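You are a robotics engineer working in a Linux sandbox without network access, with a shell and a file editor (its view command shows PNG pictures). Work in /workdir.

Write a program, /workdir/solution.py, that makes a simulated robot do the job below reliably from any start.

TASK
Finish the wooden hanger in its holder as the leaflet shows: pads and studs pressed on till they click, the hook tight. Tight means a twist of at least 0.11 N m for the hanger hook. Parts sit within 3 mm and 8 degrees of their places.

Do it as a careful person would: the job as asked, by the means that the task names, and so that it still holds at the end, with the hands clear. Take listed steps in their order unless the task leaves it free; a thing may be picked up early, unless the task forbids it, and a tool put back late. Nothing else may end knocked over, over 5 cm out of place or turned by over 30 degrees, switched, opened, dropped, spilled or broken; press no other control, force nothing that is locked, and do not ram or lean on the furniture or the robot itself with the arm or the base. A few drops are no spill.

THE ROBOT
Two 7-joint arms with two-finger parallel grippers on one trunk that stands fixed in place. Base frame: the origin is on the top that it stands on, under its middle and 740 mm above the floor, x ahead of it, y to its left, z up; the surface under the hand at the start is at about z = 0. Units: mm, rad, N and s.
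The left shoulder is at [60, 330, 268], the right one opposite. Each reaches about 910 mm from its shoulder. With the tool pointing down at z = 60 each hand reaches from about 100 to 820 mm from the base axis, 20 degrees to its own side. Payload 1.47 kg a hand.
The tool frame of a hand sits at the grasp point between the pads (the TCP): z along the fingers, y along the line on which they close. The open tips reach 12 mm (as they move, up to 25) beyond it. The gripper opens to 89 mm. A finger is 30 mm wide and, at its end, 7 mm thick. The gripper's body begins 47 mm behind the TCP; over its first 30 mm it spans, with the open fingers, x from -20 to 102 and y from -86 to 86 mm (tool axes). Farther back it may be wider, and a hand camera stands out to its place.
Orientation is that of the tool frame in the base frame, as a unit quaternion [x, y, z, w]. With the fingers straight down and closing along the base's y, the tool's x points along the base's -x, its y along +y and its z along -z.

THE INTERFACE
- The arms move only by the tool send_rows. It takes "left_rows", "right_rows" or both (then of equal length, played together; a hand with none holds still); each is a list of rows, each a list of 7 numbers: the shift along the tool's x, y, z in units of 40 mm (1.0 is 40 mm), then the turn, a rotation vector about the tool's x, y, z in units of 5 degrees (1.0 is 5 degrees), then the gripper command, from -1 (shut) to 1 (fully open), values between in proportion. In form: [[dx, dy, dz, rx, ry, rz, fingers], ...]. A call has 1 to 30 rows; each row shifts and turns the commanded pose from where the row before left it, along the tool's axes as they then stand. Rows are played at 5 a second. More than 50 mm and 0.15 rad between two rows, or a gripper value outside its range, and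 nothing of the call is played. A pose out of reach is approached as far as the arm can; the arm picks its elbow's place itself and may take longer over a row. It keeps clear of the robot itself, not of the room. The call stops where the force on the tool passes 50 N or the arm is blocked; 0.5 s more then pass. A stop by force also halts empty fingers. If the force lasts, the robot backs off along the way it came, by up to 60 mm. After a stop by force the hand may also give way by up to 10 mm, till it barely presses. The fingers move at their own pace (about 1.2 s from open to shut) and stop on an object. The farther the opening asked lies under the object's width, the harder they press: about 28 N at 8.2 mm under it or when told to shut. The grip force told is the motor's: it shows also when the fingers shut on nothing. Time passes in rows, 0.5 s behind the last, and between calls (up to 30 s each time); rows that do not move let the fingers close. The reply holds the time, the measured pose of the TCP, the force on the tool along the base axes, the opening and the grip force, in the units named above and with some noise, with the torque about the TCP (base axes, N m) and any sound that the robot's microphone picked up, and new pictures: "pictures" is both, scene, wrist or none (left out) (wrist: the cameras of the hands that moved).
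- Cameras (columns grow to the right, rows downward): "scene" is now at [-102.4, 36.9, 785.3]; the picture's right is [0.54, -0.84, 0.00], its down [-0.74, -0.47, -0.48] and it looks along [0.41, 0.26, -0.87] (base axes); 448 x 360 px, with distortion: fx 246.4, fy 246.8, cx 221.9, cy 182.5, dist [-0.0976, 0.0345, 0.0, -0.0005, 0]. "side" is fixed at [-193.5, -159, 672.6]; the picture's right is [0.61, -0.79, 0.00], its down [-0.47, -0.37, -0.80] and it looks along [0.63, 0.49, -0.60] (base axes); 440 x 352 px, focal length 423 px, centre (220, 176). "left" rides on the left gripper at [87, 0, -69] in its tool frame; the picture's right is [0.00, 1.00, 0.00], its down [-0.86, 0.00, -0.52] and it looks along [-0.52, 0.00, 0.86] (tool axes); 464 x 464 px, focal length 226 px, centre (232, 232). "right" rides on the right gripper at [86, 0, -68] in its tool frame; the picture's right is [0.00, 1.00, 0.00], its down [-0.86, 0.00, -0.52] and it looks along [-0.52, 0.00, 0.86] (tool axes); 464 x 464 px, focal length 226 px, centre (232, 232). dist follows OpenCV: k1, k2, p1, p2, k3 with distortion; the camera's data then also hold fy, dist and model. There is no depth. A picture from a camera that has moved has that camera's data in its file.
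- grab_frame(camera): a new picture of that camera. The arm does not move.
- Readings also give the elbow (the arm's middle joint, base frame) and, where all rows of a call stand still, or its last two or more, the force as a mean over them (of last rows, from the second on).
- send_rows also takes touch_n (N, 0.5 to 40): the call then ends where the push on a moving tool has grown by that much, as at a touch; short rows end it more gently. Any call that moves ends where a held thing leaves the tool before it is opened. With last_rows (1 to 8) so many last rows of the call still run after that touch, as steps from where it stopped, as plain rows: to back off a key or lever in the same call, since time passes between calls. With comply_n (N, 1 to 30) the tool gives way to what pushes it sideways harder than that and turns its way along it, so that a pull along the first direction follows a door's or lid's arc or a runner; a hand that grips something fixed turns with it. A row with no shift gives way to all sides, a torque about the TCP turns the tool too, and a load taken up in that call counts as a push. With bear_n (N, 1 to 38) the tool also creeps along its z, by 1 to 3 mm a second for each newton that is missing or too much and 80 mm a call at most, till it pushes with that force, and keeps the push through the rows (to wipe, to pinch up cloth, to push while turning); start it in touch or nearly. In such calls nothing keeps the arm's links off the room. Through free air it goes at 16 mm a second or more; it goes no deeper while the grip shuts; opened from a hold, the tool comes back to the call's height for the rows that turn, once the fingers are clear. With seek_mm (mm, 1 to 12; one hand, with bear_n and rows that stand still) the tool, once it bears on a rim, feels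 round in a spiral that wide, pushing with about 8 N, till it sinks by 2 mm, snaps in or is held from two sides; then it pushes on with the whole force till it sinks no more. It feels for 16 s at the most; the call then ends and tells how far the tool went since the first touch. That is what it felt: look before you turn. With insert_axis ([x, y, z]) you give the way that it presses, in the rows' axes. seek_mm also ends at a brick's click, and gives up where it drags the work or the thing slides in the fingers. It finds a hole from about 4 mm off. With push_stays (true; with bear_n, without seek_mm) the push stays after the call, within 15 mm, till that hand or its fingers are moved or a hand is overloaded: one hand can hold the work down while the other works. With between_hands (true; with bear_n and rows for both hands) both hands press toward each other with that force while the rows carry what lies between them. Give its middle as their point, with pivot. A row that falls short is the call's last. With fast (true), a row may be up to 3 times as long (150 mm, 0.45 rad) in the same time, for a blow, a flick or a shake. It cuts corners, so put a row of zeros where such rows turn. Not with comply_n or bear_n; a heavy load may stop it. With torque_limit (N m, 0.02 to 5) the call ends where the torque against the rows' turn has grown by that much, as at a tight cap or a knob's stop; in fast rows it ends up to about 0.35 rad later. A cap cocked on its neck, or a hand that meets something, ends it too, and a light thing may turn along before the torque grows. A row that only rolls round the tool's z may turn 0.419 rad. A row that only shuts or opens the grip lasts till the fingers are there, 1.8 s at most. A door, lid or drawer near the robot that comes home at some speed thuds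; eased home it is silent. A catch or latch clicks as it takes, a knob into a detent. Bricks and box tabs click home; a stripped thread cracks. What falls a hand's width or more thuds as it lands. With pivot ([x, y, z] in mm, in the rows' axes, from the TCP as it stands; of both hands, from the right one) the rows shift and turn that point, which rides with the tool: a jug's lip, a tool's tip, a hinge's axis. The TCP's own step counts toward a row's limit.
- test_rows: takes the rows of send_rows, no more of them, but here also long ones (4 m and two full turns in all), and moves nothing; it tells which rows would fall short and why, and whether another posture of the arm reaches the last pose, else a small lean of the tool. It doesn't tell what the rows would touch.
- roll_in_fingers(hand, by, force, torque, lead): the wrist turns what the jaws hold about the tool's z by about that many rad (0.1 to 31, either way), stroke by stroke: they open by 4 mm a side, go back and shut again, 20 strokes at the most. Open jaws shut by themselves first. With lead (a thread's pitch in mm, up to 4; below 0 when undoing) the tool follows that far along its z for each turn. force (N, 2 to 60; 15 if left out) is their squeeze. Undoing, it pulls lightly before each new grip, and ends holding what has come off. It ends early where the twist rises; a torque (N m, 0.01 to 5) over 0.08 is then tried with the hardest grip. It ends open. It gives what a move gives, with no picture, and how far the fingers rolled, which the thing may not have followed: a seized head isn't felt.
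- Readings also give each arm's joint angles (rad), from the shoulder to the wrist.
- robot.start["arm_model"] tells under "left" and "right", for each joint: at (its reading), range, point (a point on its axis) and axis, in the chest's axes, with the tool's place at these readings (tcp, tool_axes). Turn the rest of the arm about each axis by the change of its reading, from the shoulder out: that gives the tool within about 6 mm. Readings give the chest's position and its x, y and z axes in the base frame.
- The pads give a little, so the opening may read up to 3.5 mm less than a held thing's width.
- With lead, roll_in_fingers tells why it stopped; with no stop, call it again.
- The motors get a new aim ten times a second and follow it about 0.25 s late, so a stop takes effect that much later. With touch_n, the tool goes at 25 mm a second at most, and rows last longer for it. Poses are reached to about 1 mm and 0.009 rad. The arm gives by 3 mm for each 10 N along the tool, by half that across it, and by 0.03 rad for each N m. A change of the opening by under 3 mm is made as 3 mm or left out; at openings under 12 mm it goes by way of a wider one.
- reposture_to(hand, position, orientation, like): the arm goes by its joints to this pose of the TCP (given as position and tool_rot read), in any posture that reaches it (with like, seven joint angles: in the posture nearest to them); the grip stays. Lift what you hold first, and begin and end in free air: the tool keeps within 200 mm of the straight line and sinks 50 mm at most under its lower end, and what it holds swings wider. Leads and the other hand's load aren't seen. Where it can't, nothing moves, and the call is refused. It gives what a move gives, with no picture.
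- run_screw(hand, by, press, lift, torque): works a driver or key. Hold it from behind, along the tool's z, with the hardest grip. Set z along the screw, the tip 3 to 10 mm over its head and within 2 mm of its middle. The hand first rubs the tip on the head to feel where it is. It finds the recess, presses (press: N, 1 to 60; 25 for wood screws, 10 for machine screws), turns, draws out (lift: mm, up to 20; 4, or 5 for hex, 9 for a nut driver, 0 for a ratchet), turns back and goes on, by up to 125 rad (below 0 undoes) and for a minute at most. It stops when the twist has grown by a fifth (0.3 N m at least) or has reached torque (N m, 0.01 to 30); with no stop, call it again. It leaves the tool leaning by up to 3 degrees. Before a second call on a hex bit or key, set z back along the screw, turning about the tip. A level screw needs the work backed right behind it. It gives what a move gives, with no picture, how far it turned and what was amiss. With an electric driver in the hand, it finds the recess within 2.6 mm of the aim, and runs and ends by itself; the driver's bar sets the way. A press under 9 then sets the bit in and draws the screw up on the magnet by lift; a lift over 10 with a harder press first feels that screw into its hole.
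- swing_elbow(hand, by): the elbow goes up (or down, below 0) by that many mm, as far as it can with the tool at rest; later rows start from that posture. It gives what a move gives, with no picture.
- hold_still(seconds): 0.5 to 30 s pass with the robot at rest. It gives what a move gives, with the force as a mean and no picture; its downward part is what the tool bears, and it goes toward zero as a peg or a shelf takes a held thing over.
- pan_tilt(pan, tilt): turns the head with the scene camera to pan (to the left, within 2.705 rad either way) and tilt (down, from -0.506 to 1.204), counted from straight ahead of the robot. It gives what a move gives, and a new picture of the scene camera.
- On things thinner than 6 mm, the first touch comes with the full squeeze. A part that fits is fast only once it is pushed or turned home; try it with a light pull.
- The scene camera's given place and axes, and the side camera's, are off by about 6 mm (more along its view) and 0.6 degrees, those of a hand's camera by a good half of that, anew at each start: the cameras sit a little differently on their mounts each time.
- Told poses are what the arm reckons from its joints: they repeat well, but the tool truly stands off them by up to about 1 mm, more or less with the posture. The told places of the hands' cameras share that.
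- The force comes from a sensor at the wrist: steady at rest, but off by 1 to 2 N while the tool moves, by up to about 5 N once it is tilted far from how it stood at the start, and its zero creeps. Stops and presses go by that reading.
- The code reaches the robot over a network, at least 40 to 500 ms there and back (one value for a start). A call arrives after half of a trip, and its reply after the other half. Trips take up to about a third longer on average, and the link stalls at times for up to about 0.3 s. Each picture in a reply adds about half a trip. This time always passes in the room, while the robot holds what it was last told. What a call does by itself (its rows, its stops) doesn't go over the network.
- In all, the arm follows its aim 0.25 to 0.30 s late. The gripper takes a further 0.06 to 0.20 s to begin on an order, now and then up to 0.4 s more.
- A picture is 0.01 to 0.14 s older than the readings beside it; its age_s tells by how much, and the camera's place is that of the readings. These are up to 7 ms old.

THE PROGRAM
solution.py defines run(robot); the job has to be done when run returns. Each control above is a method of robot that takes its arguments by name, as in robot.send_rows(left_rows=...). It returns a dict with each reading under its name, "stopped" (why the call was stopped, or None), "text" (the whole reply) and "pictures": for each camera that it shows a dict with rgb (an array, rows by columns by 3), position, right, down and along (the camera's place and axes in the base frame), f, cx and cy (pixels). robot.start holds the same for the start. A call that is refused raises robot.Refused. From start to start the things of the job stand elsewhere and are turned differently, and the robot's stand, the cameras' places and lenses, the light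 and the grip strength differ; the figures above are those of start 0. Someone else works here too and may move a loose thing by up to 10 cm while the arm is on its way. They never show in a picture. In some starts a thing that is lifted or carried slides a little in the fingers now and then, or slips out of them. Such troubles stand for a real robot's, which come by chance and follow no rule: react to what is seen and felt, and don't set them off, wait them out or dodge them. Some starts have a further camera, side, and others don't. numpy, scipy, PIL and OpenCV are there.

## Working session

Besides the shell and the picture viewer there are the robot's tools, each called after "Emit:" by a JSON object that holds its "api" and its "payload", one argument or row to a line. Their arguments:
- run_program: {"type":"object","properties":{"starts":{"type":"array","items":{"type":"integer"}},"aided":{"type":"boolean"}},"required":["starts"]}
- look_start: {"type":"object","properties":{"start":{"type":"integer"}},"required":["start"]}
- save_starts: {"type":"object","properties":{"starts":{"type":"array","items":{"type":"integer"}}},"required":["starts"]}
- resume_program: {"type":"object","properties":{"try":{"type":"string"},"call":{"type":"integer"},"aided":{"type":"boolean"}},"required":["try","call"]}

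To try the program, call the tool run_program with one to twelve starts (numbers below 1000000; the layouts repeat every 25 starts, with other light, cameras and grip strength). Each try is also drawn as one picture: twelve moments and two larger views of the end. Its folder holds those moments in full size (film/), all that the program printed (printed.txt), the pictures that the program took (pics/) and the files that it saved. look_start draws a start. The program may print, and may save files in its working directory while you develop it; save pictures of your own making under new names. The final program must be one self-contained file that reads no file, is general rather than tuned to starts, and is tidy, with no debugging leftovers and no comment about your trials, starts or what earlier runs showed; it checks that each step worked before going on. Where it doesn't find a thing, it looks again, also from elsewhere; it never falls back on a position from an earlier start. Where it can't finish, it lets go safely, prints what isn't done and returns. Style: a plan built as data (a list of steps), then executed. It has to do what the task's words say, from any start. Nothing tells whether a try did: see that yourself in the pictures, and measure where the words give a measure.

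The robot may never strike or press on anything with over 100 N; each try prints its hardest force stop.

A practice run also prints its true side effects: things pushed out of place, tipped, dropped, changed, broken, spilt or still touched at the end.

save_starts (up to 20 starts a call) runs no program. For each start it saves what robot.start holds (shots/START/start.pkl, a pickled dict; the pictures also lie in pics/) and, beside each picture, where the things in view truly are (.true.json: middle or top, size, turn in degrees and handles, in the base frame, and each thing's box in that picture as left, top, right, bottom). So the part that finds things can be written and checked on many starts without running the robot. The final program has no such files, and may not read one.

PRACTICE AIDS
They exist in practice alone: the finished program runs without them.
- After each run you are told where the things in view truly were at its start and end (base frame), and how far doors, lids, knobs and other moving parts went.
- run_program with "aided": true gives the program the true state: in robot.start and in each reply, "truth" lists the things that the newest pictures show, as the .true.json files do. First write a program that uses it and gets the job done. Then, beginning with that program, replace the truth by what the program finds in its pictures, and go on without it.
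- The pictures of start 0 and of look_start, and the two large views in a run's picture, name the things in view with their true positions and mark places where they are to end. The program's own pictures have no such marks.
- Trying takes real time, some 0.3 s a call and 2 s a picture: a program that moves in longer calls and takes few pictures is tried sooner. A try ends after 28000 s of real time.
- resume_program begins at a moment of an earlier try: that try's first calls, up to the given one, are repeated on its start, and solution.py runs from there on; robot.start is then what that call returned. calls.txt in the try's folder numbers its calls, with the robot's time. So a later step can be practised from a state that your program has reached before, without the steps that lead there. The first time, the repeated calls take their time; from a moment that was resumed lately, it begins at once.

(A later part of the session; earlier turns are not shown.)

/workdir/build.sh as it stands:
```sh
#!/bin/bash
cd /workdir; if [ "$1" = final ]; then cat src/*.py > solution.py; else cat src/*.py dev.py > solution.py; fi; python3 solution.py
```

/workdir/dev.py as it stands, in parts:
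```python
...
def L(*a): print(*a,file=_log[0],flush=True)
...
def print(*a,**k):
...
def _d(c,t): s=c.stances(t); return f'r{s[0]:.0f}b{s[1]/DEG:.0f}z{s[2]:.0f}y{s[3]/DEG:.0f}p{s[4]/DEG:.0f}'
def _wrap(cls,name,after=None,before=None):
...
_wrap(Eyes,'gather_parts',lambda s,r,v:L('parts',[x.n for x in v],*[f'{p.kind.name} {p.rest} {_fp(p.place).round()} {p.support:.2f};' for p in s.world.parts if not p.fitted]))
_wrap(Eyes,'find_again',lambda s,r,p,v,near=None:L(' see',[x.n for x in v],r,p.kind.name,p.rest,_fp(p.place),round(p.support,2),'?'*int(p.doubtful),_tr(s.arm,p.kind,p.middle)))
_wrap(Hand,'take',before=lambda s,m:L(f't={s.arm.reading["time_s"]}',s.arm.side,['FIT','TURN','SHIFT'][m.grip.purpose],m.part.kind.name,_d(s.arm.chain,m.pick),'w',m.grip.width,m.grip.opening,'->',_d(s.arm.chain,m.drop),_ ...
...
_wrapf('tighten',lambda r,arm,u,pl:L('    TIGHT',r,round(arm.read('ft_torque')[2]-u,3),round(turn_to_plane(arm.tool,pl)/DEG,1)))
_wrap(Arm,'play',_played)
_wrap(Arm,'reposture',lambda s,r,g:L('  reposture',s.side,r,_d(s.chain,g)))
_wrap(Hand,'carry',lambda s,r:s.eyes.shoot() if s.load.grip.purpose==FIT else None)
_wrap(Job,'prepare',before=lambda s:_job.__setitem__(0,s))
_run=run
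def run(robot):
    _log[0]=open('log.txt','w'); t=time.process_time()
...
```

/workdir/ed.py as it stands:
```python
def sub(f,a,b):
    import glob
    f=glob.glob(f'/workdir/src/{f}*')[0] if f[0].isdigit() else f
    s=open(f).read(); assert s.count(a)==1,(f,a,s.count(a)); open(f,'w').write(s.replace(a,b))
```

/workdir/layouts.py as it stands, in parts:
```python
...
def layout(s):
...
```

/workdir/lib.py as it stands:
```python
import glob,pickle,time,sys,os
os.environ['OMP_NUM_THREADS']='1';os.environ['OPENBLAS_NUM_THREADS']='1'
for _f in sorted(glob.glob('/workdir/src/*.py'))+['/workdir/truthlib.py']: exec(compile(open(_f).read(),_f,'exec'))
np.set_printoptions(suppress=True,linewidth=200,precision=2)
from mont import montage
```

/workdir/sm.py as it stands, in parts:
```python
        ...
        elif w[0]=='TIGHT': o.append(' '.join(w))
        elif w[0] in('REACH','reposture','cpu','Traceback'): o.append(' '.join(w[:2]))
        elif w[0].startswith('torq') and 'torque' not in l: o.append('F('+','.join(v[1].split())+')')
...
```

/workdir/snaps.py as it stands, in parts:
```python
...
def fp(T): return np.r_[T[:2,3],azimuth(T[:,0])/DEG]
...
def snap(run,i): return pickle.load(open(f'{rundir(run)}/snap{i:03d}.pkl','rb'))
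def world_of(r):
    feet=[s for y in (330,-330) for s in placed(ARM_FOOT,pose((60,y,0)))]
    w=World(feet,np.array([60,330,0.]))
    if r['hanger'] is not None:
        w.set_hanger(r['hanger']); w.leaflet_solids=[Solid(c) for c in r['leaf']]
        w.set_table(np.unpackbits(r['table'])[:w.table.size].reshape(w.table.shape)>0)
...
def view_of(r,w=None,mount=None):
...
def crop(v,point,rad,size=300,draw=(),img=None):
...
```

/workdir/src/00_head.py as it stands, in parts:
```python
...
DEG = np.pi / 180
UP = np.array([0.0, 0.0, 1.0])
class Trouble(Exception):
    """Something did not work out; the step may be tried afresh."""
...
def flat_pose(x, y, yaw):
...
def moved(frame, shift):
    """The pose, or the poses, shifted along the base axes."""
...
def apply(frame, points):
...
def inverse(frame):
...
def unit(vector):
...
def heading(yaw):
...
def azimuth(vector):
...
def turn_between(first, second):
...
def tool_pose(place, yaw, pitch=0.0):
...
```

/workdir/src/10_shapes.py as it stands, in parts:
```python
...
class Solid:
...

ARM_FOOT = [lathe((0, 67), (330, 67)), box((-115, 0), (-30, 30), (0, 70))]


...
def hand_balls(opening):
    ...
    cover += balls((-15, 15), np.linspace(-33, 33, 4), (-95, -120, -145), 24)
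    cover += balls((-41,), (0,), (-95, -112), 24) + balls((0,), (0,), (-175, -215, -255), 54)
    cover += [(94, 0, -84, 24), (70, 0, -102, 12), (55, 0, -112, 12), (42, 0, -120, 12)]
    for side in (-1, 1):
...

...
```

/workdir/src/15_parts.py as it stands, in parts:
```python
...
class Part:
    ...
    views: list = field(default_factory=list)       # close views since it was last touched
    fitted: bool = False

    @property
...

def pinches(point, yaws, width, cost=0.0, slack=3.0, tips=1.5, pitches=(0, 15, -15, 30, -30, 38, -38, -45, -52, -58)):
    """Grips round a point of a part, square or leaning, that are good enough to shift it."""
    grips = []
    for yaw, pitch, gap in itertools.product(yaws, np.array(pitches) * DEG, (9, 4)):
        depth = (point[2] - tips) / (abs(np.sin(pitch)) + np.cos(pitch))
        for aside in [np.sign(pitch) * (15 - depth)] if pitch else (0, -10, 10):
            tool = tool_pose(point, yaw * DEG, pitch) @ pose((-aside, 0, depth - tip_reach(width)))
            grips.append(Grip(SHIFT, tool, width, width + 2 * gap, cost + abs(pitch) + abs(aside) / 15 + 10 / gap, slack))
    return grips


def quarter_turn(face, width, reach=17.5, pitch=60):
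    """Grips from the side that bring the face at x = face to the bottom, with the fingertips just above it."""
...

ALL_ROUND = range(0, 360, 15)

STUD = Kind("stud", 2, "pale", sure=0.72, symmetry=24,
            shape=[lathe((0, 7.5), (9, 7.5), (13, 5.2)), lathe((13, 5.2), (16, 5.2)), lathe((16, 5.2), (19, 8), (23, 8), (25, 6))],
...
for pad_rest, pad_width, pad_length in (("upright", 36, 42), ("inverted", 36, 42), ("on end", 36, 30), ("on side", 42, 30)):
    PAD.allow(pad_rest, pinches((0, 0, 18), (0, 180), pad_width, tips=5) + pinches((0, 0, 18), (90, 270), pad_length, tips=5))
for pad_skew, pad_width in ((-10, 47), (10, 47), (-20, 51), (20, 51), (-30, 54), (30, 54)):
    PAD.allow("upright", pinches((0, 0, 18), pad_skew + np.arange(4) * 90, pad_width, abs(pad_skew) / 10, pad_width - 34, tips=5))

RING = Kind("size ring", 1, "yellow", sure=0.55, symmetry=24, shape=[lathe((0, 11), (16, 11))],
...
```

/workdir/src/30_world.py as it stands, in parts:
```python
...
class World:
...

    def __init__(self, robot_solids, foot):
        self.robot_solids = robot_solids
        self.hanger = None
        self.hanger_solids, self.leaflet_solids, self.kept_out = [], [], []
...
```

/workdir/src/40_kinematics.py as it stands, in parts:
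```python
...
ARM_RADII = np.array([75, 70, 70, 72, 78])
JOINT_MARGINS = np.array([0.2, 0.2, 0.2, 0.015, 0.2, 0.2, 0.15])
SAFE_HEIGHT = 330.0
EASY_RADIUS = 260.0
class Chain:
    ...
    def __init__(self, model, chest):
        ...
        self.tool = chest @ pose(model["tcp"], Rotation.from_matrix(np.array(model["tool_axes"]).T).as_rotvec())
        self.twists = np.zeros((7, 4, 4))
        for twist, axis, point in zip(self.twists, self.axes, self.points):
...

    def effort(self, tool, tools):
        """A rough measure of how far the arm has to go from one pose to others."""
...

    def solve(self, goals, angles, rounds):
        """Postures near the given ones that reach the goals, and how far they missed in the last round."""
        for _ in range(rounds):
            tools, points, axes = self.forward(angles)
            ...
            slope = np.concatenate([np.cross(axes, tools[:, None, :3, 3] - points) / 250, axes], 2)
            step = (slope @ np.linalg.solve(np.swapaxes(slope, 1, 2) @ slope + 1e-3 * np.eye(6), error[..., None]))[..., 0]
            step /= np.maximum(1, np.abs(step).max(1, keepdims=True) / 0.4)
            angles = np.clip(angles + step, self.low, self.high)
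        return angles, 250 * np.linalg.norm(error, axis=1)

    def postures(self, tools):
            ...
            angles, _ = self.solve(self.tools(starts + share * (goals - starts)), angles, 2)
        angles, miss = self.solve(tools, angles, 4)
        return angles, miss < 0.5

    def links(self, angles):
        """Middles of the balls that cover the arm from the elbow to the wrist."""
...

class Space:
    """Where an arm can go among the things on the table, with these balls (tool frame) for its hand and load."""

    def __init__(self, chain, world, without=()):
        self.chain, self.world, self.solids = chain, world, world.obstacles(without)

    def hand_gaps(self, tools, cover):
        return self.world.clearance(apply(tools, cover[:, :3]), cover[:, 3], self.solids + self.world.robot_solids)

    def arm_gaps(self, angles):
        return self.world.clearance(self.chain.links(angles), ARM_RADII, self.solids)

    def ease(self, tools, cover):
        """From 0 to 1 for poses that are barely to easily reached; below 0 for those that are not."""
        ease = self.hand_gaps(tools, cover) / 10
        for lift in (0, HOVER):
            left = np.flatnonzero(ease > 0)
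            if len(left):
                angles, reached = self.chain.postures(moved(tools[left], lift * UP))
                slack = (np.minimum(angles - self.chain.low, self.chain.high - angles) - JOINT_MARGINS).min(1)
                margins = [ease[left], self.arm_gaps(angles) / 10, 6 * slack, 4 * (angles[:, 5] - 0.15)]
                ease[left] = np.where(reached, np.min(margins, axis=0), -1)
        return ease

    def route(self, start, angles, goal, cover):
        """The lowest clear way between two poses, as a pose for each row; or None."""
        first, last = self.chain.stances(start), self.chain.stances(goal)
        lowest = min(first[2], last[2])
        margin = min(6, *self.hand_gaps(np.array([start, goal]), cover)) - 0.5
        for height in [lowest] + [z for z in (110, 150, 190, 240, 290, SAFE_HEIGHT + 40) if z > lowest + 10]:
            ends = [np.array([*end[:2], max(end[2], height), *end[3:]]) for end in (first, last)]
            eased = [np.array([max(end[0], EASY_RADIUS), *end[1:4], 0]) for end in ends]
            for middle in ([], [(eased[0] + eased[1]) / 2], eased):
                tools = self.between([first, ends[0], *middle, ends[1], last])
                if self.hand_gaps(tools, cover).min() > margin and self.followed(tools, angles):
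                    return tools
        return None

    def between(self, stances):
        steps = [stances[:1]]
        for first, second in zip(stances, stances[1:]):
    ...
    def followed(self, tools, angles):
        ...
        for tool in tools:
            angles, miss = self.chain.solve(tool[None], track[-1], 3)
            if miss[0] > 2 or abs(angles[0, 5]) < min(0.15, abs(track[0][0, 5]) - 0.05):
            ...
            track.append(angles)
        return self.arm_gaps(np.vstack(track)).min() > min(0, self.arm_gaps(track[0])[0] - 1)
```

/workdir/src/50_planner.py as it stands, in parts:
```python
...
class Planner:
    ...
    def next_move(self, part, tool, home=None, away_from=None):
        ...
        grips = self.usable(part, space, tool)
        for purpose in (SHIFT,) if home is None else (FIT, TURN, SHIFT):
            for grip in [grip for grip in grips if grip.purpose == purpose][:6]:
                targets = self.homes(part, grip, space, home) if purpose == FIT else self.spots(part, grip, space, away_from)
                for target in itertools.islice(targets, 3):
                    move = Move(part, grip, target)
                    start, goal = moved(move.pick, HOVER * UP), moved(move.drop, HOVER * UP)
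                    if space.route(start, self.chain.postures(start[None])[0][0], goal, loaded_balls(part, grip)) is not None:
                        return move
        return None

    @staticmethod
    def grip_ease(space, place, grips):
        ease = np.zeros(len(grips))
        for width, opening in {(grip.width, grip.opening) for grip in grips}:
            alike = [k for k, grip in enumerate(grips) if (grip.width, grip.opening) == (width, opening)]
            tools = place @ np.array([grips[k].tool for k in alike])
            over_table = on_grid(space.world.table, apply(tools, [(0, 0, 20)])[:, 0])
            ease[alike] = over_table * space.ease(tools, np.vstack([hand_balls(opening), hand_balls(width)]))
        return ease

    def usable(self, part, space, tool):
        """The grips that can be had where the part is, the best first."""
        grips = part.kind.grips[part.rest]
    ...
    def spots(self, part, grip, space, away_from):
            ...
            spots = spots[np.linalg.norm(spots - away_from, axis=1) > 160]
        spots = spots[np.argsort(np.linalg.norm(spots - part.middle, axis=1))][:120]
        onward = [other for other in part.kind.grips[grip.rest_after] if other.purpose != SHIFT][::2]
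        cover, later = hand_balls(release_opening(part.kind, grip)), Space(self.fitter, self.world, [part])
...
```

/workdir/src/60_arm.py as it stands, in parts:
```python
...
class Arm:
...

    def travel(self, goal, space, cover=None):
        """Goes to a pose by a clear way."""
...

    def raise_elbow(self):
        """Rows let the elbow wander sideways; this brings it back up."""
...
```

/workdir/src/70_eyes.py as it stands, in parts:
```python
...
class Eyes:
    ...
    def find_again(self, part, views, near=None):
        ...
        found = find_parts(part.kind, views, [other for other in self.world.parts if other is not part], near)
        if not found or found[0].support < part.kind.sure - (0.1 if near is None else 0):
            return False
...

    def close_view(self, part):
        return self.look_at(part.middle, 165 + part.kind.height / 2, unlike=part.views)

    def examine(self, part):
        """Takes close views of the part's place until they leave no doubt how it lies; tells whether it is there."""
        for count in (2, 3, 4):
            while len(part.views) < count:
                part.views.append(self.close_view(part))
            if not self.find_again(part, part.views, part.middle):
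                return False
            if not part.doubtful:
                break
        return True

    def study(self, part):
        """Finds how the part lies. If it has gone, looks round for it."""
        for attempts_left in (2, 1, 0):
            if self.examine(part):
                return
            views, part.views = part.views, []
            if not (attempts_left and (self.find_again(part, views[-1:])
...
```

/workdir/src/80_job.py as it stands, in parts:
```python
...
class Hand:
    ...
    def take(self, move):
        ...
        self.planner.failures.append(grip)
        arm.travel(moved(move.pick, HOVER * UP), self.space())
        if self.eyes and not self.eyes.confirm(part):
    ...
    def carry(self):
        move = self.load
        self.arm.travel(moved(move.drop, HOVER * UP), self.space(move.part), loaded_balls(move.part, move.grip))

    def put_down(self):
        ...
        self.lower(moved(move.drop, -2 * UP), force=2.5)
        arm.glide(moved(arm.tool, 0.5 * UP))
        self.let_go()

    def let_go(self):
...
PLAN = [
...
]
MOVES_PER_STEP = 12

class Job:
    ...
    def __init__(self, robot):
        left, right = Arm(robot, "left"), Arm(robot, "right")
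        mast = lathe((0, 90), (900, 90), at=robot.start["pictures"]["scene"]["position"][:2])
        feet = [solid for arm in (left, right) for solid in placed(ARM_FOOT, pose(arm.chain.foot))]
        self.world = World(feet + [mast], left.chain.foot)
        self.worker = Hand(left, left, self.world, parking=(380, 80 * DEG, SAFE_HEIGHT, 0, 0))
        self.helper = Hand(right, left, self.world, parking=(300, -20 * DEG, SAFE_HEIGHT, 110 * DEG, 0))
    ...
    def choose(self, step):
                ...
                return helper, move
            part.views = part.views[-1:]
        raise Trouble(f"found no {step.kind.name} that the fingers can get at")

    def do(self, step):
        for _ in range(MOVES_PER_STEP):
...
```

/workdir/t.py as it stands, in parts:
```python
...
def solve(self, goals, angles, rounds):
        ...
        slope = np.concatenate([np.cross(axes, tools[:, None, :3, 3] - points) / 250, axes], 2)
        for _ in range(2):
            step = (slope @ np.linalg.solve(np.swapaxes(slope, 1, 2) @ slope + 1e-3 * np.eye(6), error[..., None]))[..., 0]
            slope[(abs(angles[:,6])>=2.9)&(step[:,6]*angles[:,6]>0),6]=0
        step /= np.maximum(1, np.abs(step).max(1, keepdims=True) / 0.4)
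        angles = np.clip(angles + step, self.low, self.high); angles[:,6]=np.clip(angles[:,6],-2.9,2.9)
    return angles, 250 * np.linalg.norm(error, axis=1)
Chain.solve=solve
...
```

```bash
cd /workdir && cat > e.py <<'E'
from ed import sub
sub('10','''ARM_FOOT = [lathe((0, 67), (330, 67)), box((-115, 0), (-30, 30), (0, 70))]
''','''
def robot_shape(feet, mast, margin=0):
    """The arms' feet with their plugs, and the mast of the head."""
    foot = [lathe((0, 67 + margin), (330, 67 + margin)), box((-115, 0), (-30, 30), (0, 70))]
    return [solid for place in feet for solid in placed(foot, pose(place))] + [lathe((0, 90), (900, 90), at=mast[:2])]
''')
sub('10','''    cover += balls((-41,), (0,), (-95, -112), 24) + balls((0,), (0,), (-175, -215, -255), 54)
''','''    cover += balls((-41,), (0,), (-95, -112), 24) + balls((0,), (-38, 38), (-172,), 18)
    cover += balls((0,), (0,), (-165, -185), 42) + balls((0,), (0,), (-220, -255), 50)
''')
sub('15','''def pinches(point, yaws, width, cost=0.0, slack=3.0, tips=1.5, pitches=(0, 15, -15, 30, -30, 38, -38, -45, -52, -58)):
    """Grips round a point of a part, square or leaning, that are good enough to shift it."""
    grips = []
    for yaw, pitch, gap in itertools.product(yaws, np.array(pitches) * DEG, (9, 4)):
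        depth = (point[2] - tips) / (abs(np.sin(pitch)) + np.cos(pitch))
        for aside in [np.sign(pitch) * (15 - depth)] if pitch else (0, -10, 10):
            tool = tool_pose(point, yaw * DEG, pitch) @ pose((-aside, 0, depth - tip_reach(width)))
            grips.append(Grip(SHIFT, tool, width, width + 2 * gap, cost + abs(pitch) + abs(aside) / 15 + 10 / gap, slack))
    return grips
''','''def pinches(point, yaws, width, cost=0.0, slack=3.0, tips=1.5, offsets=(0,)):
    """Grips round a point of a part, or offset from it along its sides, that are good enough to shift it."""
    grips = []
    for yaw, pitch, gap in itertools.product(np.array(yaws) * DEG, PINCH_PITCHES, (9, 4)):
        depth = (point[2] - tips) / (abs(np.sin(pitch)) + np.cos(pitch))
        aside = np.sign(pitch) * (15 - depth)
        for offset in offsets if pitch else (0, -10, 10):
            tool = tool_pose(point + offset * heading(yaw), yaw, pitch) @ pose((-aside, 0, depth - tip_reach(width)))
            awkward = abs(pitch) + (abs(aside) + abs(offset)) / 15
            grips.append(Grip(SHIFT, tool, width, width + 2 * gap, cost + awkward + 10 / gap, slack))
    return grips
''')
sub('15','''ALL_ROUND = range(0, 360, 15)
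''','''ALL_ROUND = range(0, 360, 15)
PINCH_PITCHES = np.array([0, 15, -15, 23, -23, 30, -30, 38, -38, -45, -52, -58]) * DEG
''')
sub('15','''    PAD.allow(pad_rest, pinches((0, 0, 18), (0, 180), pad_width, tips=5) + pinches((0, 0, 18), (90, 270), pad_length, tips=5))
for pad_skew, pad_width in ((-10, 47), (10, 47), (-20, 51), (20, 51), (-30, 54), (30, 54)):
    PAD.allow("upright", pinches((0, 0, 18), pad_skew + np.arange(4) * 90, pad_width, abs(pad_skew) / 10, pad_width - 34, tips=5))
''','''    PAD.allow(pad_rest, block_pinches(0, pad_width, pad_length) + block_pinches(90, pad_length, pad_width))
''')
sub('15','''def quarter_turn(''','''def block_pinches(yaw, width, length):
    """Pinches across a block; skew ones turn it between the fingers as they close."""
    grips = []
    for skew in (0, -12, 12, -24, 24):
        span = round(width * np.cos(skew * DEG) + length * abs(np.sin(skew * DEG)))
        grips += pinches((0, 0, 18), (yaw + skew, yaw + skew + 180), span, abs(skew) / 10, span - width + 3, 5, (0, -12, 12))
    return grips


def quarter_turn(''')
sub('15','''    fitted: bool = False
''','''    stops: list = field(default_factory=list)       # where it has been set down
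    fitted: bool = False
''')
sub('30','''    def __init__(self, robot_solids, foot):
        self.robot_solids = robot_solids
''','''    def __init__(self, foot, other_foot, mast):
        self.robot_solids = robot_shape((foot, other_foot), mast)
        self.robot_berth = robot_shape((foot, other_foot), mast, margin=12)     # what the robot keeps its hands out of
''')
sub('40','''JOINT_MARGINS = np.array([0.2, 0.2, 0.2, 0.015, 0.2, 0.2, 0.15])
''','''JOINT_MARGINS = np.array([0.2, 0.2, 0.2, 0.015, 0.2, 0.2])
MOST_ROLL = 2.9             # of the last joint
''')
sub('40','''    def effort(self''','''    def high_above(self, tool):
        """A pose, about over this one, where the arm has room to change its posture."""
        _, bearing, _, yaw, _ = self.stances(tool)
        return self.tools(np.array([300, bearing, SAFE_HEIGHT + 70, np.clip(yaw, -2.8, 2.8), 0]))

    def effort(self''')
sub('40','''    def solve(self, goals, angles, rounds):
        """Postures near the given ones that reach the goals, and how far they missed in the last round."""
''','''    def solve(self, goals, angles, rounds, most_roll=MOST_ROLL):
        """Postures near the given ones that reach the goals, and how far they missed in the last round.

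        Where the last joint can roll no further, the others stand in for it.
        """
''')
sub('40','''            step = (slope @ np.linalg.solve(np.swapaxes(slope, 1, 2) @ slope + 1e-3 * np.eye(6), error[..., None]))[..., 0]
            step /= np.maximum(1, np.abs(step).max(1, keepdims=True) / 0.4)
            angles = np.clip(angles + step, self.low, self.high)
''','''            for _ in range(2):
                step = (slope @ np.linalg.solve(np.swapaxes(slope, 1, 2) @ slope + 1e-3 * np.eye(6), error[..., None]))[..., 0]
                slope[np.sign(step[:, 6]) * angles[:, 6] >= most_roll, 6] = 0
            step /= np.maximum(1, np.abs(step).max(1, keepdims=True) / 0.4)
            angles = np.clip(angles + step, [*self.low[:6], -most_roll], [*self.high[:6], most_roll])
''')
sub('40','''        angles, miss = self.solve(tools, angles, 4)
''','''        angles, miss = self.solve(tools, angles, 5)
''')
sub('40','''    def links(self''','''    def elbow_swing(self, angles):
        """How far the arm's plane leans to the side."""
        points = self.forward(angles)[1]
        return np.abs(np.arcsin(unit(np.cross(points[:, 3] - points[:, 0], points[:, 5] - points[:, 0]))[:, 2]))

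    def links(self''')
s=open('src/40_kinematics.py').read()
s=s[:s.index('class Space')]+'''class Space:
    """Where an arm can go among the things on the table, with these balls (tool frame) for its hand and load."""

    def __init__(self, chain, world, without=()):
        self.chain, self.world, self.solids = chain, world, world.obstacles(without)
        self.rest_of_robot = [solid for solid in world.robot_berth if solid.distance(chain.foot) > 1]

    def hand_gaps(self, tools, cover):
        return self.world.clearance(apply(tools, cover[:, :3]), cover[:, 3], self.solids + self.world.robot_berth)

    def arm_gaps(self, angles):
        return self.world.clearance(self.chain.links(angles), ARM_RADII, self.solids + self.rest_of_robot)

    def ease(self, tools, cover):
        """From 0 to 1 for poses that are barely to easily reached; below 0 for those that are not."""
        chain, ease = self.chain, self.hand_gaps(tools, cover) / 10
        ease = np.minimum(ease, 6 * (MOST_ROLL - np.abs(chain.stances(tools)[:, 3])))
        for missed in chain.missed:
            ease[(np.linalg.norm((tools - missed)[:, :3, 3], axis=1) < 6)
                 & (np.linalg.norm(turn_between(missed, tools), axis=1) < 6 * DEG)] = -1
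        for lift in (0, HOVER):
            left = np.flatnonzero(ease > 0)
            if len(left):
                angles, reached = chain.postures(moved(tools[left], lift * UP))
                slack = (np.minimum(angles - chain.low, chain.high - angles)[:, :6] - JOINT_MARGINS).min(1)
                margins = [ease[left], self.arm_gaps(angles) / 10, 6 * slack, 4 * (angles[:, 5] - 0.15),
                           4 * (45 * DEG - chain.elbow_swing(angles))]
                ease[left] = np.where(reached, np.min(margins, axis=0), -1)
        return ease

    def routes(self, start, angles, goal, cover, hover=0.0):
        """Clear ways, the lowest first and as a pose for each row, to where the hand can sink by hover to the goal."""
        over = moved(goal, hover * UP)
        first, last = self.chain.stances(start), self.chain.stances(over)
        lowest = min(first[2], last[2])
        margin = min(6, *self.hand_gaps(np.array([start, over]), cover)) - 0.5
        for height in [lowest] + [z for z in (110, 150, 190, 240, 290, SAFE_HEIGHT + 40) if z > lowest + 10]:
            ends = [np.array([*end[:2], max(end[2], height), *end[3:]]) for end in (first, last)]
            eased = [np.array([max(end[0], EASY_RADIUS), *end[1:4], 0]) for end in ends]
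            drawn_in = [np.array([EASY_RADIUS, *end[1:]]) for end in eased]
            for middle in ([], [(eased[0] + eased[1]) / 2], eased, drawn_in):
                tools = self.between([first, ends[0], *middle, ends[1], last])
                if self.hand_gaps(tools, cover).min() > margin and self.followed([*tools, (over + goal) / 2, goal], angles):
                    yield tools

'''+s[s.index('    def between'):]
s=s.replace("self.chain.solve(tool[None], track[-1], 3)","self.chain.solve(tool[None], track[-1], 4, self.chain.high[6])")
s=s.replace("""        return self.arm_gaps(np.vstack(track)).min() > min(0, self.arm_gaps(track[0])[0] - 1)""","""        clear = self.arm_gaps(np.vstack(track)).min() > min(0, self.arm_gaps(track[0])[0] - 1)
        return clear and self.chain.elbow_swing(track[-1])[0] < max(45 * DEG, self.chain.elbow_swing(track[0])[0] + 10 * DEG)""") if 0 else s
s=s.replace("""        self.twists = np.zeros((7, 4, 4))""","""        self.missed = []        # poses that the arm did not get to, though they seemed in reach
        self.twists = np.zeros((7, 4, 4))""")
open('src/40_kinematics.py','w').write(s)
sub('50','''        for purpose in (SHIFT,) if home is None else (FIT, TURN, SHIFT):
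            for grip in [grip for grip in grips if grip.purpose == purpose][:6]:
                targets = self.homes(part, grip, space, home) if purpose == FIT else self.spots(part, grip, space, away_from)
                for target in itertools.islice(targets, 3):
                    move = Move(part, grip, target)
                    start, goal = moved(move.pick, HOVER * UP), moved(move.drop, HOVER * UP)
                    if space.route(start, self.chain.postures(start[None])[0][0], goal, loaded_balls(part, grip)) is not None:
                        return move
        return None
''','''        for purpose in (SHIFT,) if home is None else (FIT, TURN, SHIFT):
            moves = []
            for grip in [grip for grip in grips if grip.purpose == purpose][:6]:
                targets = self.homes(part, grip, space, home) if purpose == FIT else self.spots(part, grip, space, away_from)
                for target in itertools.islice(targets, 3):
                    moves.append(Move(part, grip, target))
                    if self.can_carry(moves[-1], space, directly=True):
                        return moves[-1]
            for move in moves:
                if self.can_carry(move, space, directly=False):
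                    return move
        return None

    def can_carry(self, move, space, directly):
        """Whether a way leads from the pick to the drop, directly or with a change of posture high above."""
        chain, cover = self.chain, loaded_balls(move.part, move.grip)
        lifted = moved(move.pick, HOVER * UP)
        legs = [(lifted, move.drop, HOVER)] if directly else [
            (lifted, chain.high_above(lifted), 0), (chain.high_above(move.drop), move.drop, HOVER)]
        return all(next(space.routes(start, chain.postures(start[None])[0][0], goal, cover, hover), None) is not None
                   for start, goal, hover in legs)
''')
sub('50','''        spots = spots[np.argsort(np.linalg.norm(spots - part.middle, axis=1))][:120]
''','''        for stop in part.stops[-2:] if grip.purpose == SHIFT else ():
            spots = spots[np.linalg.norm(spots - stop, axis=1) > 60]
        ways = np.linalg.norm(spots - part.middle, axis=1) + 0.5 * np.linalg.norm(spots - self.world.hanger[:3, 3], axis=1)
        spots = spots[np.argsort(ways)][:120]
''')
s=open('src/60_arm.py').read()
s=s[:s.index('    def travel')]+'''    def travel(self, goal, space, cover=None, hover=0.0):
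        """Goes by a clear way to a pose, or to where it can sink to it by hover."""
        cover = hand_balls(max(self.opening, self.asked)) if cover is None else cover
        self.raise_elbow()
        if self.follow(goal, space, cover, hover):
            return
        ways_up = self.chain.high_above(self.aim), moved(self.aim, (SAFE_HEIGHT + 70 - self.aim[2, 3]) * UP)
        if not (any(self.follow(high, space, cover) for high in ways_up)
                and self.reposture(self.chain.high_above(goal)) and self.follow(goal, space, cover, hover)):
            self.chain.missed.append(goal)
            raise NoWay("no clear way for the arm")

    def reaches(self, poses):
        outline = poses[:-1][::-(len(poses) // 29 + 1)][::-1] + poses[-1:]
        return "fall short" not in self.robot.test_rows(**self.rows(outline))["text"]

    def follow(self, goal, space, cover, hover=0.0):
        """Like travel, but without a change of posture; tells whether there was a way."""
        over = moved(goal, hover * UP)
        for poses in itertools.islice(space.routes(self.aim, self.read("joint angles"), goal, cover, hover), 8):
            if self.reaches([*poses, goal]):
                stopped = self.play([*poses, over])
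                self.settle()
                if stopped or np.linalg.norm(self.tool[:3, 3] - over[:3, 3]) > 8:
                    raise Trouble(f"the arm did not get there ({stopped})")
                if not np.allclose(self.aim, over):
                    self.glide(over)
                return True
        return False

'''+s[s.index('    def raise_elbow'):]
open('src/60_arm.py','w').write(s)
sub('80','arm.travel(moved(move.pick, HOVER * UP), self.space())','arm.travel(move.pick, self.space(), hover=HOVER)')
sub('80','self.arm.travel(moved(move.drop, HOVER * UP), self.space(move.part), loaded_balls(move.part, move.grip))','self.arm.travel(move.drop, self.space(move.part), loaded_balls(move.part, move.grip), HOVER)')
sub('80','''        arm.glide(moved(arm.tool, 0.5 * UP))
''','''        arm.glide(moved(arm.tool, 0.5 * UP))
        move.part.stops.append(move.target[:3, 3])
''')
sub('80','''        mast = lathe((0, 90), (900, 90), at=robot.start["pictures"]["scene"]["position"][:2])
        feet = [solid for arm in (left, right) for solid in placed(ARM_FOOT, pose(arm.chain.foot))]
        self.world = World(feet + [mast], left.chain.foot)
''','''        self.world = World(left.chain.foot, right.chain.foot, mast=robot.start["pictures"]["scene"]["position"])
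''')
sub('80','''            part.views = part.views[-1:]
        raise''','''            part.views = part.views[-1:]
        for hand in (worker, helper):
            hand.arm.chain.missed.clear()
        raise''')
sub('80','MOVES_PER_STEP = 12','MOVES_PER_STEP = 16')
sub('snaps.py','''    feet=[s for y in (330,-330) for s in placed(ARM_FOOT,pose((60,y,0)))]
    w=World(feet,np.array([60,330,0.]))''','''    w=World(np.array([60,330,0.]),np.array([60,-330,0.]),(-101,45))''')
sub('snaps.py','''w.leaflet_solids=[Solid(c) for c in r['leaf']]''','''w.set_leaflet(leaf_frame(r['leaf'][0])) if r['leaf'] else 0''')
sub('snaps.py','''def world_of''','''def leaf_frame(C):
    a,b=sorted(C[np.abs(C[:,2]-2)<0.1],key=lambda p:-p[1]); return flat_pose(*(a+b)[:2]/2,azimuth(b-a))
def world_of''')
sub('dev.py','''_wrap(Arm,'play',_played)''','''_wrap(Arm,'play',_played)
def _reaches(s,r,poses):
    if not r:
        o=poses[:-1][::-(len(poses) // 29 + 1)][::-1] + poses[-1:]; t=s.robot.test_rows(**s.rows(o))["text"]; t=t[t.index('(row ')+5:]
        L('  short',s.side,_d(s.chain,o[int(t.split(':')[0])-1]),'of',len(o),t[:90],'goal',_d(s.chain,o[-1]))
_wrap(Arm,'reaches',_reaches)''')
sub('sm.py',"('REACH','reposture'","('REACH','short','reposture'")
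E
python3 e.py; time ./build.sh
cat > plantest.py <<'E'
from snaps import *
from layouts import layout
def make(s):
    st=pickle.load(open(f'shots/{s}/start.pkl','rb')); C=[Chain(st['arm_model'][k],pose(st['chest position'])) for k in('left','right')]
    R=[d for d in sorted(glob.glob('runs/*')) if int(d.split('start')[1])%25==s and os.path.exists(d+'/snap011.pkl') and int(d[5:8])>=16]
    if R: return C,world_of(snap(R[-1][5:],11))
    T=layout(s); H,L=true_frames(T)
    if H is None and L is None: H=flat_pose(420,280,-np.pi/2)
    if H is None: H=L@pose((0,-70,0))
    if L is None: L=H@pose((0,80,0))
    w=World(C[0].foot,C[1].foot,(-101,45)); w.set_hanger(H); w.set_leaflet(L); w.parts=true_parts(T)
    G=apply(inverse(L),GRID.reshape(-1,3)).reshape(GRID.shape)
    edge=max(600,max(p.middle[1] for p in w.parts)+30)
    tab=(GRID[...,0]>-30)&(GRID[...,1]<edge)&(GRID[...,1]>-200)&(G[...,1]<200)&~((G[...,1]>0)&(abs(G[...,0])<210))
    tab&=np.linalg.norm(GRID-apply(H,[(530,0,0)])[0],axis=-1)>120
    w.set_table(tab); return C,w
def desc(c,t):
    s=c.stances(t); return f'r{s[0]:.0f}y{s[3]/DEG:.0f}p{s[4]/DEG:.0f}'
def solve(C,w):
    c=C[0]; pl,hp=Planner(c,c,w),Planner(C[1],c,w); tool=c.tools(np.array([300,0,300,0,0])); ht=C[1].tools(np.array([300,-.35,330,1.9,0])); log=[]
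    for step in PLAN:
        kind,home=step.kind,w.hanger@step.home; latest=None
        for it in range(7):
            cand=sorted([p for p in w.parts if p.kind is kind and not p.fitted],key=lambda p:(p is not latest,np.linalg.norm(p.middle-home[:3,3])))
            for p in cand:
                who=''; m=pl.next_move(p,tool,home) or pl.clearing_move(p,tool)
                if not m: who='R'; m=hp.next_move(p,ht)
                if m: break
            if not m: log.append(f'**NO {kind.name} {fp(cand[0].place).round()}**'); cand[0].fitted=True; cand[0].place=home; break
            g=m.grip; latest=m.part
            if g.purpose==SHIFT:
                e=pl.grip_ease(Space(C[bool(who)],w,[m.part]),m.part.place,[g])[0]
                log.append(f'{who}{m.part.kind.name[-4:]}'+(f'({desc(c,m.pick)}w{g.width}e{e:.1f})' if e<0.45 else '')+f'>{m.target[0,3]:.0f},{m.target[1,3]:.0f}')
            elif g.purpose==TURN: log.append('T')
            m.part.place,m.part.rest,tool=m.target,g.rest_after,m.drop; m.part.stops.append(m.target[:3,3])
            if g.purpose==FIT: m.part.fitted=True; break
    return log
if __name__=='__main__':
    for s in map(int,sys.argv[1:]) if sys.argv[1:] else range(25):
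        t=time.time(); print(s,' '.join(solve(*make(s))),round(time.time()-t),flush=True)
E
(python3 plantest.py $(seq 0 12) > /tmp/a.txt 2>&1 & python3 plantest.py $(seq 13 24) > /tmp/b.txt 2>&1; wait; cat /tmp/a.txt /tmp/b.txt)
```

```text
0 stud>310,55 T stud>240,55 T pad>345,370 hook>310,125 T 5
1 stud>310,55 T stud>310,125 T pad>345,405 hook>275,125 T 4
2 stud(r322y-13p-0w16e0.4)>380,405 T stud>310,20 T hook>310,300 T 4
3 T stud>275,195 T pad>310,230 4
4 stud>345,510 T stud>310,125 T T 4
5 T stud>205,55 T pad>240,90 hook>275,55 T 4
6 stud>205,650 T T hook>310,545 T 4
7 stud(r355y3p-0w28e0.0)>380,370 T T pad>345,335 pad>275,160 hook>380,405 T 6
8 stud>310,20 T stud>275,55 T hook>380,-15 T 4
9 stud>345,195 T stud>275,125 T pad>310,195 pad>310,195 T 9
10 stud>240,125 T **NO stud [218. 349. 124.]** pad(r120y-115p-52w44e0.1)>345,195 pad>-145,510 T hook>310,160 T 17
11 T T T 3
12 stud>240,510 T stud>275,55 T pad>240,125 T 4
13 stud>380,125 T stud>310,195 T pad>310,230 pad>275,510 T 5
14 stud(r364y-48p-52w16e0.1)>275,475 T T T 4
15 T stud>310,195 T pad>310,405 ring>310,510 hook>240,125 T 5
16 stud(r327y-12p-0w16e0.2)>415,125 T stud>380,125 T pad>310,230 pad>170,90 hook(r274y162p-0w22e0.4)>310,125 T 5
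17 stud>380,90 T stud>240,90 T pad>275,510 pad>205,90 hook>310,90 T 6
18 stud>310,125 T stud>240,160 T pad>275,160 T 4
19 T stud>345,125 T pad>275,510 pad>310,230 hook>310,545 T 5
20 stud>205,125 T T pad>275,475 pad>205,545 4
21 T stud>275,90 T pad(r229y-164p-0w42e0.2)>275,160 pad>170,90 hook>310,90 T 5
22 stud>240,510 T T pad>275,475 pad>275,160 T 4
23 T stud>380,125 T pad>485,510 ring>310,160 hook>345,90 T 5
24 T stud>135,580 T pad>205,545 pad>310,265 hook(r303y-142p-0w22e0.1)>240,615 T 4
real	0m0.810s
user	0m0.952s
sys	0m0.052s
```

```bash
cd /workdir && cat > why.py <<'E'
from plantest import *
def why(C,w,part,least=-3):
  for side,c in zip('LR',C):
    sp=Space(c,w,[part]); out=[]
    for g in part.kind.grips[part.rest]:
        t=(part.place@g.tool)[None]; cover=np.vstack([hand_balls(g.opening),hand_balls(g.width)])
        hg=sp.hand_gaps(t,cover)[0]
        if hg<least: continue
        a,reached=c.postures(t); s=c.stances(t[0])
        slack=(np.minimum(a-c.low,c.high-a)[:,:6]-JOINT_MARGINS)[0]
        out.append((-hg-20*reached[0],f'{side} w{g.width} o{g.opening} {desc(c,t[0])} hand {hg:.1f} {reached[0]} arm {sp.arm_gaps(a)[0]:.0f} j{slack.argmin()+1} {slack.min():.2f} w{a[0,5]:.2f} sw{c.elbow_swing(a)[0]/DEG:.0f} {sp.ease(t,cover)}'))
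    for o in sorted(out)[:6]: print(o[1])
if __name__=='__main__':
    C,w=make(10); why(C,w,[p for p in w.parts if p.kind is STUD][0])
E
python3 why.py
```

```text
L w28 o36 r155y7p15 hand -1.9 True arm 10 j4 0.03 w0.75 sw1 [-0.19]
L w28 o46 r155y7p15 hand -1.9 True arm 10 j4 0.03 w0.75 sw1 [-0.19]
L w28 o36 r149y7p-0 hand 3.7 False arm 10 j4 -0.01 w1.14 sw0 [-1.]
L w28 o46 r149y7p-0 hand 3.6 False arm 10 j4 -0.01 w1.14 sw0 [-1.]
L w25 o33 r151y28p-0 hand -2.4 False arm 10 j4 -0.01 w1.10 sw0 [-0.24]
R w28 o36 r693y-64p-0 hand 3.7 True arm -12 j2 0.82 w1.07 sw0 [-1.23]
R w28 o46 r693y-64p-0 hand 3.6 True arm -12 j2 0.82 w1.07 sw0 [-1.23]
R w25 o33 r690y-44p-0 hand -2.4 True arm -10 j2 0.83 w1.06 sw0 [-0.24]
R w28 o36 r696y-63p15 hand -1.9 False arm 10 j4 0.46 w1.49 sw1 [-0.19]
R w28 o46 r696y-63p15 hand -1.9 False arm 10 j4 0.46 w1.49 sw1 [-0.19]
```

```bash
cd /workdir && cat > e.py <<'E'
from ed import sub
sub('40','''        self.rest_of_robot = [solid for solid in world.robot_berth if solid.distance(chain.foot) > 1]
''','')
sub('40','self.solids + self.rest_of_robot','self.solids')
E
python3 e.py; cat > mc.py <<'E'
from plantest import *
import copy
rng=np.random.default_rng(int(sys.argv[1])); n=0; bad=[]; t0=time.time(); N={}
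while time.time()-t0<float(sys.argv[2]):
    s=int(rng.integers(25)); C,w=make(s); k=int(rng.integers(6)); c=C[0]
    for step in PLAN[:k]:
        p=[p for p in w.parts if p.kind is step.kind and not p.fitted][0]; p.fitted=True; p.rest='upright'; p.place=w.hanger@step.home
    step=PLAN[k]; p=[p for p in w.parts if p.kind is step.kind and not p.fitted][0]; p0=p.place
    for rep in range(6):
        while 1:
            p.place=flat_pose(*(p0[:3,3]+rng.uniform(20,100)*heading(rng.uniform(0,7)))[:2],rng.uniform(0,7))
            if min(o.distance(p.corners).min() for o in w.obstacles([p])+w.robot_berth)>2 and on_grid(w.table,p.corners).all(): break
        pl,hp=Planner(c,c,w),Planner(C[1],c,w); tool=c.tools(np.array([300,0,300,0,0])); ht=C[1].tools(np.array([300,-.35,330,1.9,0]))
        m=pl.next_move(p,tool,w.hanger@step.home) or pl.clearing_move(p,tool) or hp.next_move(p,ht); N[p.kind.name]=N.get(p.kind.name,0)+1
        if not m:
            print(s,k,p.kind.name,p.rest,fp(p.place).round(),'hanger',fp(inverse(w.hanger)@p.place).round(),'r',round(np.linalg.norm(p.middle-c.foot)),flush=True); bad.append((s,k,p.place))
print(N); pickle.dump(bad,open(f'/tmp/bad{sys.argv[1]}.pkl','wb'))
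E
(python3 mc.py 1 400 > /tmp/a.txt 2>&1 & python3 mc.py 2 400 > /tmp/b.txt 2>&1; wait; cat /tmp/a.txt /tmp/b.txt)
```

```text
9 1 stud lying [111. 417. 106.] hanger [ -23. -238. -167.] r 101
15 4 size ring upright [113. 416. 103.] hanger [-136. -307. -167.] r 101
15 4 size ring upright [134. 398.  16.] hanger [-118. -286.  106.] r 101
{'pad': 258, 'stud': 234, 'size ring': 168, 'hook': 132}
18 1 stud lying [104. 246. 113.] hanger [  91. -287. -155.] r 95
18 1 stud lying [131. 266.  24.] hanger [  70. -261.  116.] r 95
{'stud': 288, 'pad': 276, 'hook': 150, 'size ring': 114}
```

```bash
cd /workdir && grep -B4 -A2 'met something' runs/018_start23/log.txt | cut -c1-150; echo; grep -B3 -A2 'False' runs/018_start20/log.txt | cut -c1-150;echo; grep -B3 -A2 'False' runs/018_start8/log.txt | cut -c1-150; echo; grep -B3 -A3 '17.7' runs/018_start9/log.txt | cut -c1-150; echo; grep -A45 -m1 'SHIFT hook' runs/018_start23/log.txt | cut -c1-150 | grep -v '^ see \[[0-9]*, [0-9]*, '|head -26
```

```text
 see [24, 25] True stud lying [185.1 537.  104.1] 0.9  ([185.0, 536.0, 8.0], 106.0, 89)
t=301.2 left SHIFT stud r239b58z29y46p15 w 16 34 -> r471b-72z29y-63p15 [ 205. -120. -135.]
 see [24, 25, 26] True stud lying [185.3 537.  104.1] 0.91  ([185.0, 536.0, 8.0], 106.0, 89)
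    touc5 [185.9 533.3  38.7] F [-0.3 -0.5  0.4] o 34.0  
!! press on the right stud: the fingers met something on their way to the stud
 see [27, 28] True stud lying [185.2 536.5 104.5] 0.9  ([185.0, 536.0, 8.0], 106.0, 89)
t=326.9 left SHIFT stud r241b59z26y-134p-0 w 16 34 -> r527b20z26y130p0 [555. 510. -30.]

 see [14, 15] True stud lying [416.7  17.9  30. ] 0.93  ([417.0, 18.0, 8.0], -51.0, 87)
t=186.8 left TURN stud r468b-43z27y73p-60 w 16 38 -> r478b-39z32y69p29 [415.  20.  30.]
 see [14, 15, 16] True stud lying [416.6  17.5  30.1] 0.93  ([417.0, 18.0, 8.0], -51.0, 87)
 see [17, 18] False stud upright [415.  20.  30.] 0.93  ([417.0, 21.0, 13.0], 9.0, 0)
 see [18] True stud upright [416.1  19.5  -0.5] 0.83  ([417.0, 21.0, 13.0], 9.0, 0)
 see [19, 20] False stud upright [416.1  19.5  -0.5] 0.83  ([417.0, 21.0, 13.0], 9.0, 0)
 see [20] False stud upright [416.1  19.5  -0.5] 0.83  ([417.0, 21.0, 13.0], 9.0, 0)
 see [21] True stud upright [417.   20.8   0.7] 0.83  ([417.0, 21.0, 13.0], 9.0, 0)
 see [22, 23] True stud upright [416.   20.1  -2. ] 0.88  ([417.0, 21.0, 13.0], 9.0, 0)

 see [14, 15] True stud lying [415.3 -18.9  16. ] 0.86  ([416.0, -19.0, 8.0], -68.0, 87)
t=168.3 left TURN stud r489b-46z27y62p-60 w 16 38 -> r456b-48z32y63p29 [345. -15.  15.]
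 see [14, 15, 16] True stud lying [415.3 -18.6  16.2] 0.88  ([416.0, -19.0, 8.0], -68.0, 87)
 see [17, 18] False stud upright [345. -15.  15.] 0.88  ([346.0, -15.0, 13.0], -11.0, 0)
 see [18] True stud upright [345.1 -14.8   1. ] 0.86  ([346.0, -15.0, 13.0], -11.0, 0)
 see [19, 20] True stud upright [345.7 -14.8   0. ] 0.91  ([346.0, -15.0, 13.0], -11.0, 0)

 see [17, 18, 19] True stud lying [ 202.8 -116.9 -148.8] 0.91  ([203.0, -117.0, 8.0], 128.0, 87)
   REACH r444b-73z46y-77p29 [ 0.4  0.7  1.2  2.1 -1.1  1.4 -0.4]
  reposture left True r300b-74z400y-76p-0
 see [20, 21] True stud lying [ 220.  -116.4  117.7] 0.9  ([220.0, -117.0, 8.0], -155.0, 87)
t=284.9 left SHIFT stud r474b-70z26y8p-0 w 16 34 -> r497b-77z26y62p0 [ 170. -155.  165.]
 see [20, 21, 22] True stud lying [ 219.8 -116.3  117.2] 0.92  ([220.0, -117.0, 8.0], -155.0, 87)
 see [23, 24] True stud lying [ 170.6 -155.9  164.6] 0.9  ([171.0, -156.0, 8.0], -106.0, 87)
--
t=367.7 left FIT stud r507b-73z30y-119p-0 w 16 36 -> r320b27z108y66p-0 [346.  474.1 -71.8]
 see [26, 27, 28] True stud upright [ 204.3 -155.6    0.7] 0.91  ([204.0, -156.0, 13.0], -129.0, 0)
  held 29 [346.6 474.3 163.7] 14.7 ([348.0, 480.0, 138.0], 156.0, 14)
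    touc2.5 [ 0.3  1.2 17.7] F [ 0.3 -0.3  0.3] o 14.7  
!! press on the left stud: the stud stopped 17.7 mm above home
    touc2.5 [ 0.2 -0.3  9.2] F [0.  0.  0.4] o 14.7  
 see [30, 31] True stud upright [ 200.3 -149.4   -0.6] 0.86 ? ([200.0, -150.0, 13.0], -129.0, 0)
 see [30, 31, 32] True stud upright [ 199.9 -149.4    0.4] 0.89  ([200.0, -150.0, 13.0], -129.0, 0)

t=751.9 left SHIFT hook r294b28z25y93p-0 w 12 30 -> r452b-72z25y7p-0 [ 170. -120. -135.]
!! screw the hook tight: the part slipped out of the fingers
 see [58, 59] False hook lying right [351.2 274.    0. ] 0.66  ([401.0, -9.0, 7.0], -142.0, 97)
 see [59] False hook lying right [351.2 274.    0. ] 0.66  ([401.0, -9.0, 7.0], -142.0, 97)
 see [60] False hook lying right [351.2 274.    0. ] 0.66  ([401.0, -9.0, 7.0], -142.0, 97)
!! screw the hook tight: the hook is not where it was
parts [61, 62, 63, 64, 65, 66, 67] hook lying left [402.  -8. 128.] 0.75;
 see [68, 69] True hook lying left [401.4 -10.6 128.7] 0.65  ([401.0, -9.0, 7.0], -142.0, 97)
t=870.8 left SHIFT hook r446b-44z26y-7p-0 w 22 40 -> r507b-73z26y-107p0 [ 170. -155.    0.]
!! screw the hook tight: the part slipped out of the fingers
 see [71, 72] True hook lying left [367.9 -43.6 101.4] 0.61  ([366.0, -44.0, 10.0], -169.0, 92)
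t=906.1 left SHIFT hook r453b-48z26y150p-0 w 22 40 -> r483b-80z26y-55p-0 [ 170. -120. -135.]
 see [74, 75] True hook lying left [ 172.5 -118.4 -134.3] 0.73  ([171.0, -121.0, 7.0], -46.0, 97)
t=965.7 left TURN hook r468b-77z26y-57p-63 w 16 38 -> r439b-77z28y-58p34 [170. -85. -45.]
!! screw the hook tight: the part slipped out of the fingers
  reposture left True r300b-83z400y-67p-0
 see [77, 78] False hook lying left [159.5 -84.9   0. ] 0.71  ([171.0, 93.0, 7.0], -174.0, 97)
 see [78] True hook lying left [170.2  95.   94.8] 0.66  ([171.0, 93.0, 7.0], -174.0, 97)
 see [79, 80] True hook lying left [169.2  94.1  96.5] 0.69  ([171.0, 93.0, 7.0], -174.0, 97)
t=1016.1 left SHIFT hook r224b-62z29y-21p15 w 22 40 -> r454b-76z29y-89p15 [ 135. -120.   15.]
 see [82, 83] True hook lying left [ 133.4 -119.5   15.6] 0.78  ([133.0, -121.0, 7.0], 105.0, 97)
t=1062.0 left TURN hook r454b-79z26y95p-63 w 16 30 -> r455b-78z28y93p34 [ 135. -120.  105.]
  reposture left True r300b-78z400y93p-0
 see [85, 86] True hook upright [ 136.4 -119.5  113.6] 0.82  ([137.0, -119.0, 41.0], 112.0, 0)
t=1111.9 left FIT hook r456b-80z65y14p-0 w 4 40 -> r329b3z191y93p-0 [388.7 348.4 -83.6]
  held 88 [387.8 348.  246.1] 4.0 ([388.0, 347.0, 224.0], -84.0, 0)
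```

```bash
cd /workdir && cat > t.py <<'E'
from snaps import *
ims=[];ims2=[]
for run,I,p in (('018_start20',(17,18,19,20),(417,21,12)),('018_start8',(17,18),(346,-15,12))):
    for i in I:
        v=view_of(snap(run,i)); p=np.array(p,float); q=refine(Part(STUD,'upright',flat_pose(*p[:2],0)),[v],[v.plain]); print(i,q.support,fp(q.place))
        ims.append(crop(v,p,60,220)); ims2.append(crop(v,p,60,220,[(STUD.shape,flat_pose(*p[:2],0))],img=v.scores['pale']*v.plain))
cv2.imwrite('v/a.png',np.vstack([np.hstack(ims),np.hstack(ims2)])[...,::-1])
E
python3 t.py
```

```text
17 0.46262541659033884 [414.31  20.06   0.1 ]
18 0.8327124793116929 [416.11  19.57   0.  ]
19 0.8431835290249783 [416.13  19.1    2.37]
20 0.4481146548079031 [414.43  19.68  -1.67]
17 0.4156912689932727 [343.7  -17.59  -0.14]
18 0.862926882895614 [345.11 -14.78   0.42]
```

View /workdir/v/a.png

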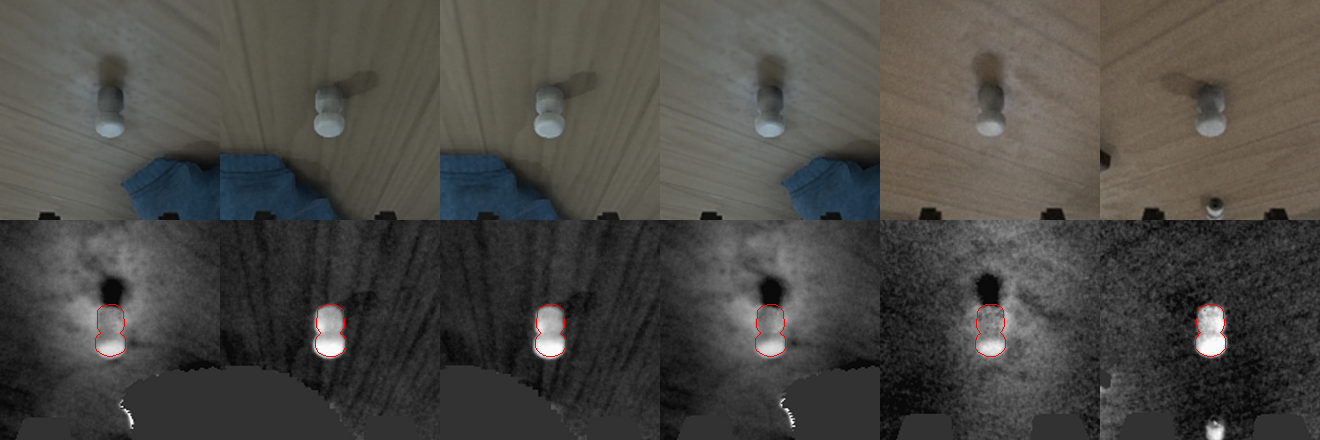

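```bash
cd /workdir && cat > e.py <<'E'
from ed import sub
s=open('src/70_eyes.py').read()
s=s[:s.index('    def close_view')]+'''    def examine(self, part):
        """Takes close views of the part's place until they leave no doubt how it lies; tells whether it is there.

        Glare can hide it from one side, so one view that does not show it is left out.
        """
        blind = []
        while len(blind) < 2:
            if len(part.views) >= 2:
                there = self.find_again(part, part.views, part.middle)
                if not (there and part.doubtful and len(part.views) < 4):
                    return there
            view = self.look_at(part.middle, 165 + part.kind.height / 2, unlike=part.views + blind)
            (part.views if self.find_again(replace(part), [view], part.middle) else blind).append(view)
        part.views += blind
        return False

'''+s[s.index('    def study'):]
s=s.replace("(0.1 if near is None else 0)","(0.1 if len(views) == 1 else 0)")
open('src/70_eyes.py','w').write(s)
sub('dev.py',"_wrap(Eyes,'find_again',lambda s,r,p,v,near=None:L(","_wrap(Eyes,'find_again',lambda s,r,p,v,near=None:r and len(v)==1 and near is not None or L(")
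sub('dev.py',"_wrap(Job,'prepare'","_wrap(Hand,'unload',before=lambda s:s.arm.held or L('  slip at',s.arm.tool[:3,3],_d(s.arm.chain,s.arm.tool)))\n_wrap(Job,'prepare'")
E
python3 e.py; ./build.sh
```

```text
(no output)
```

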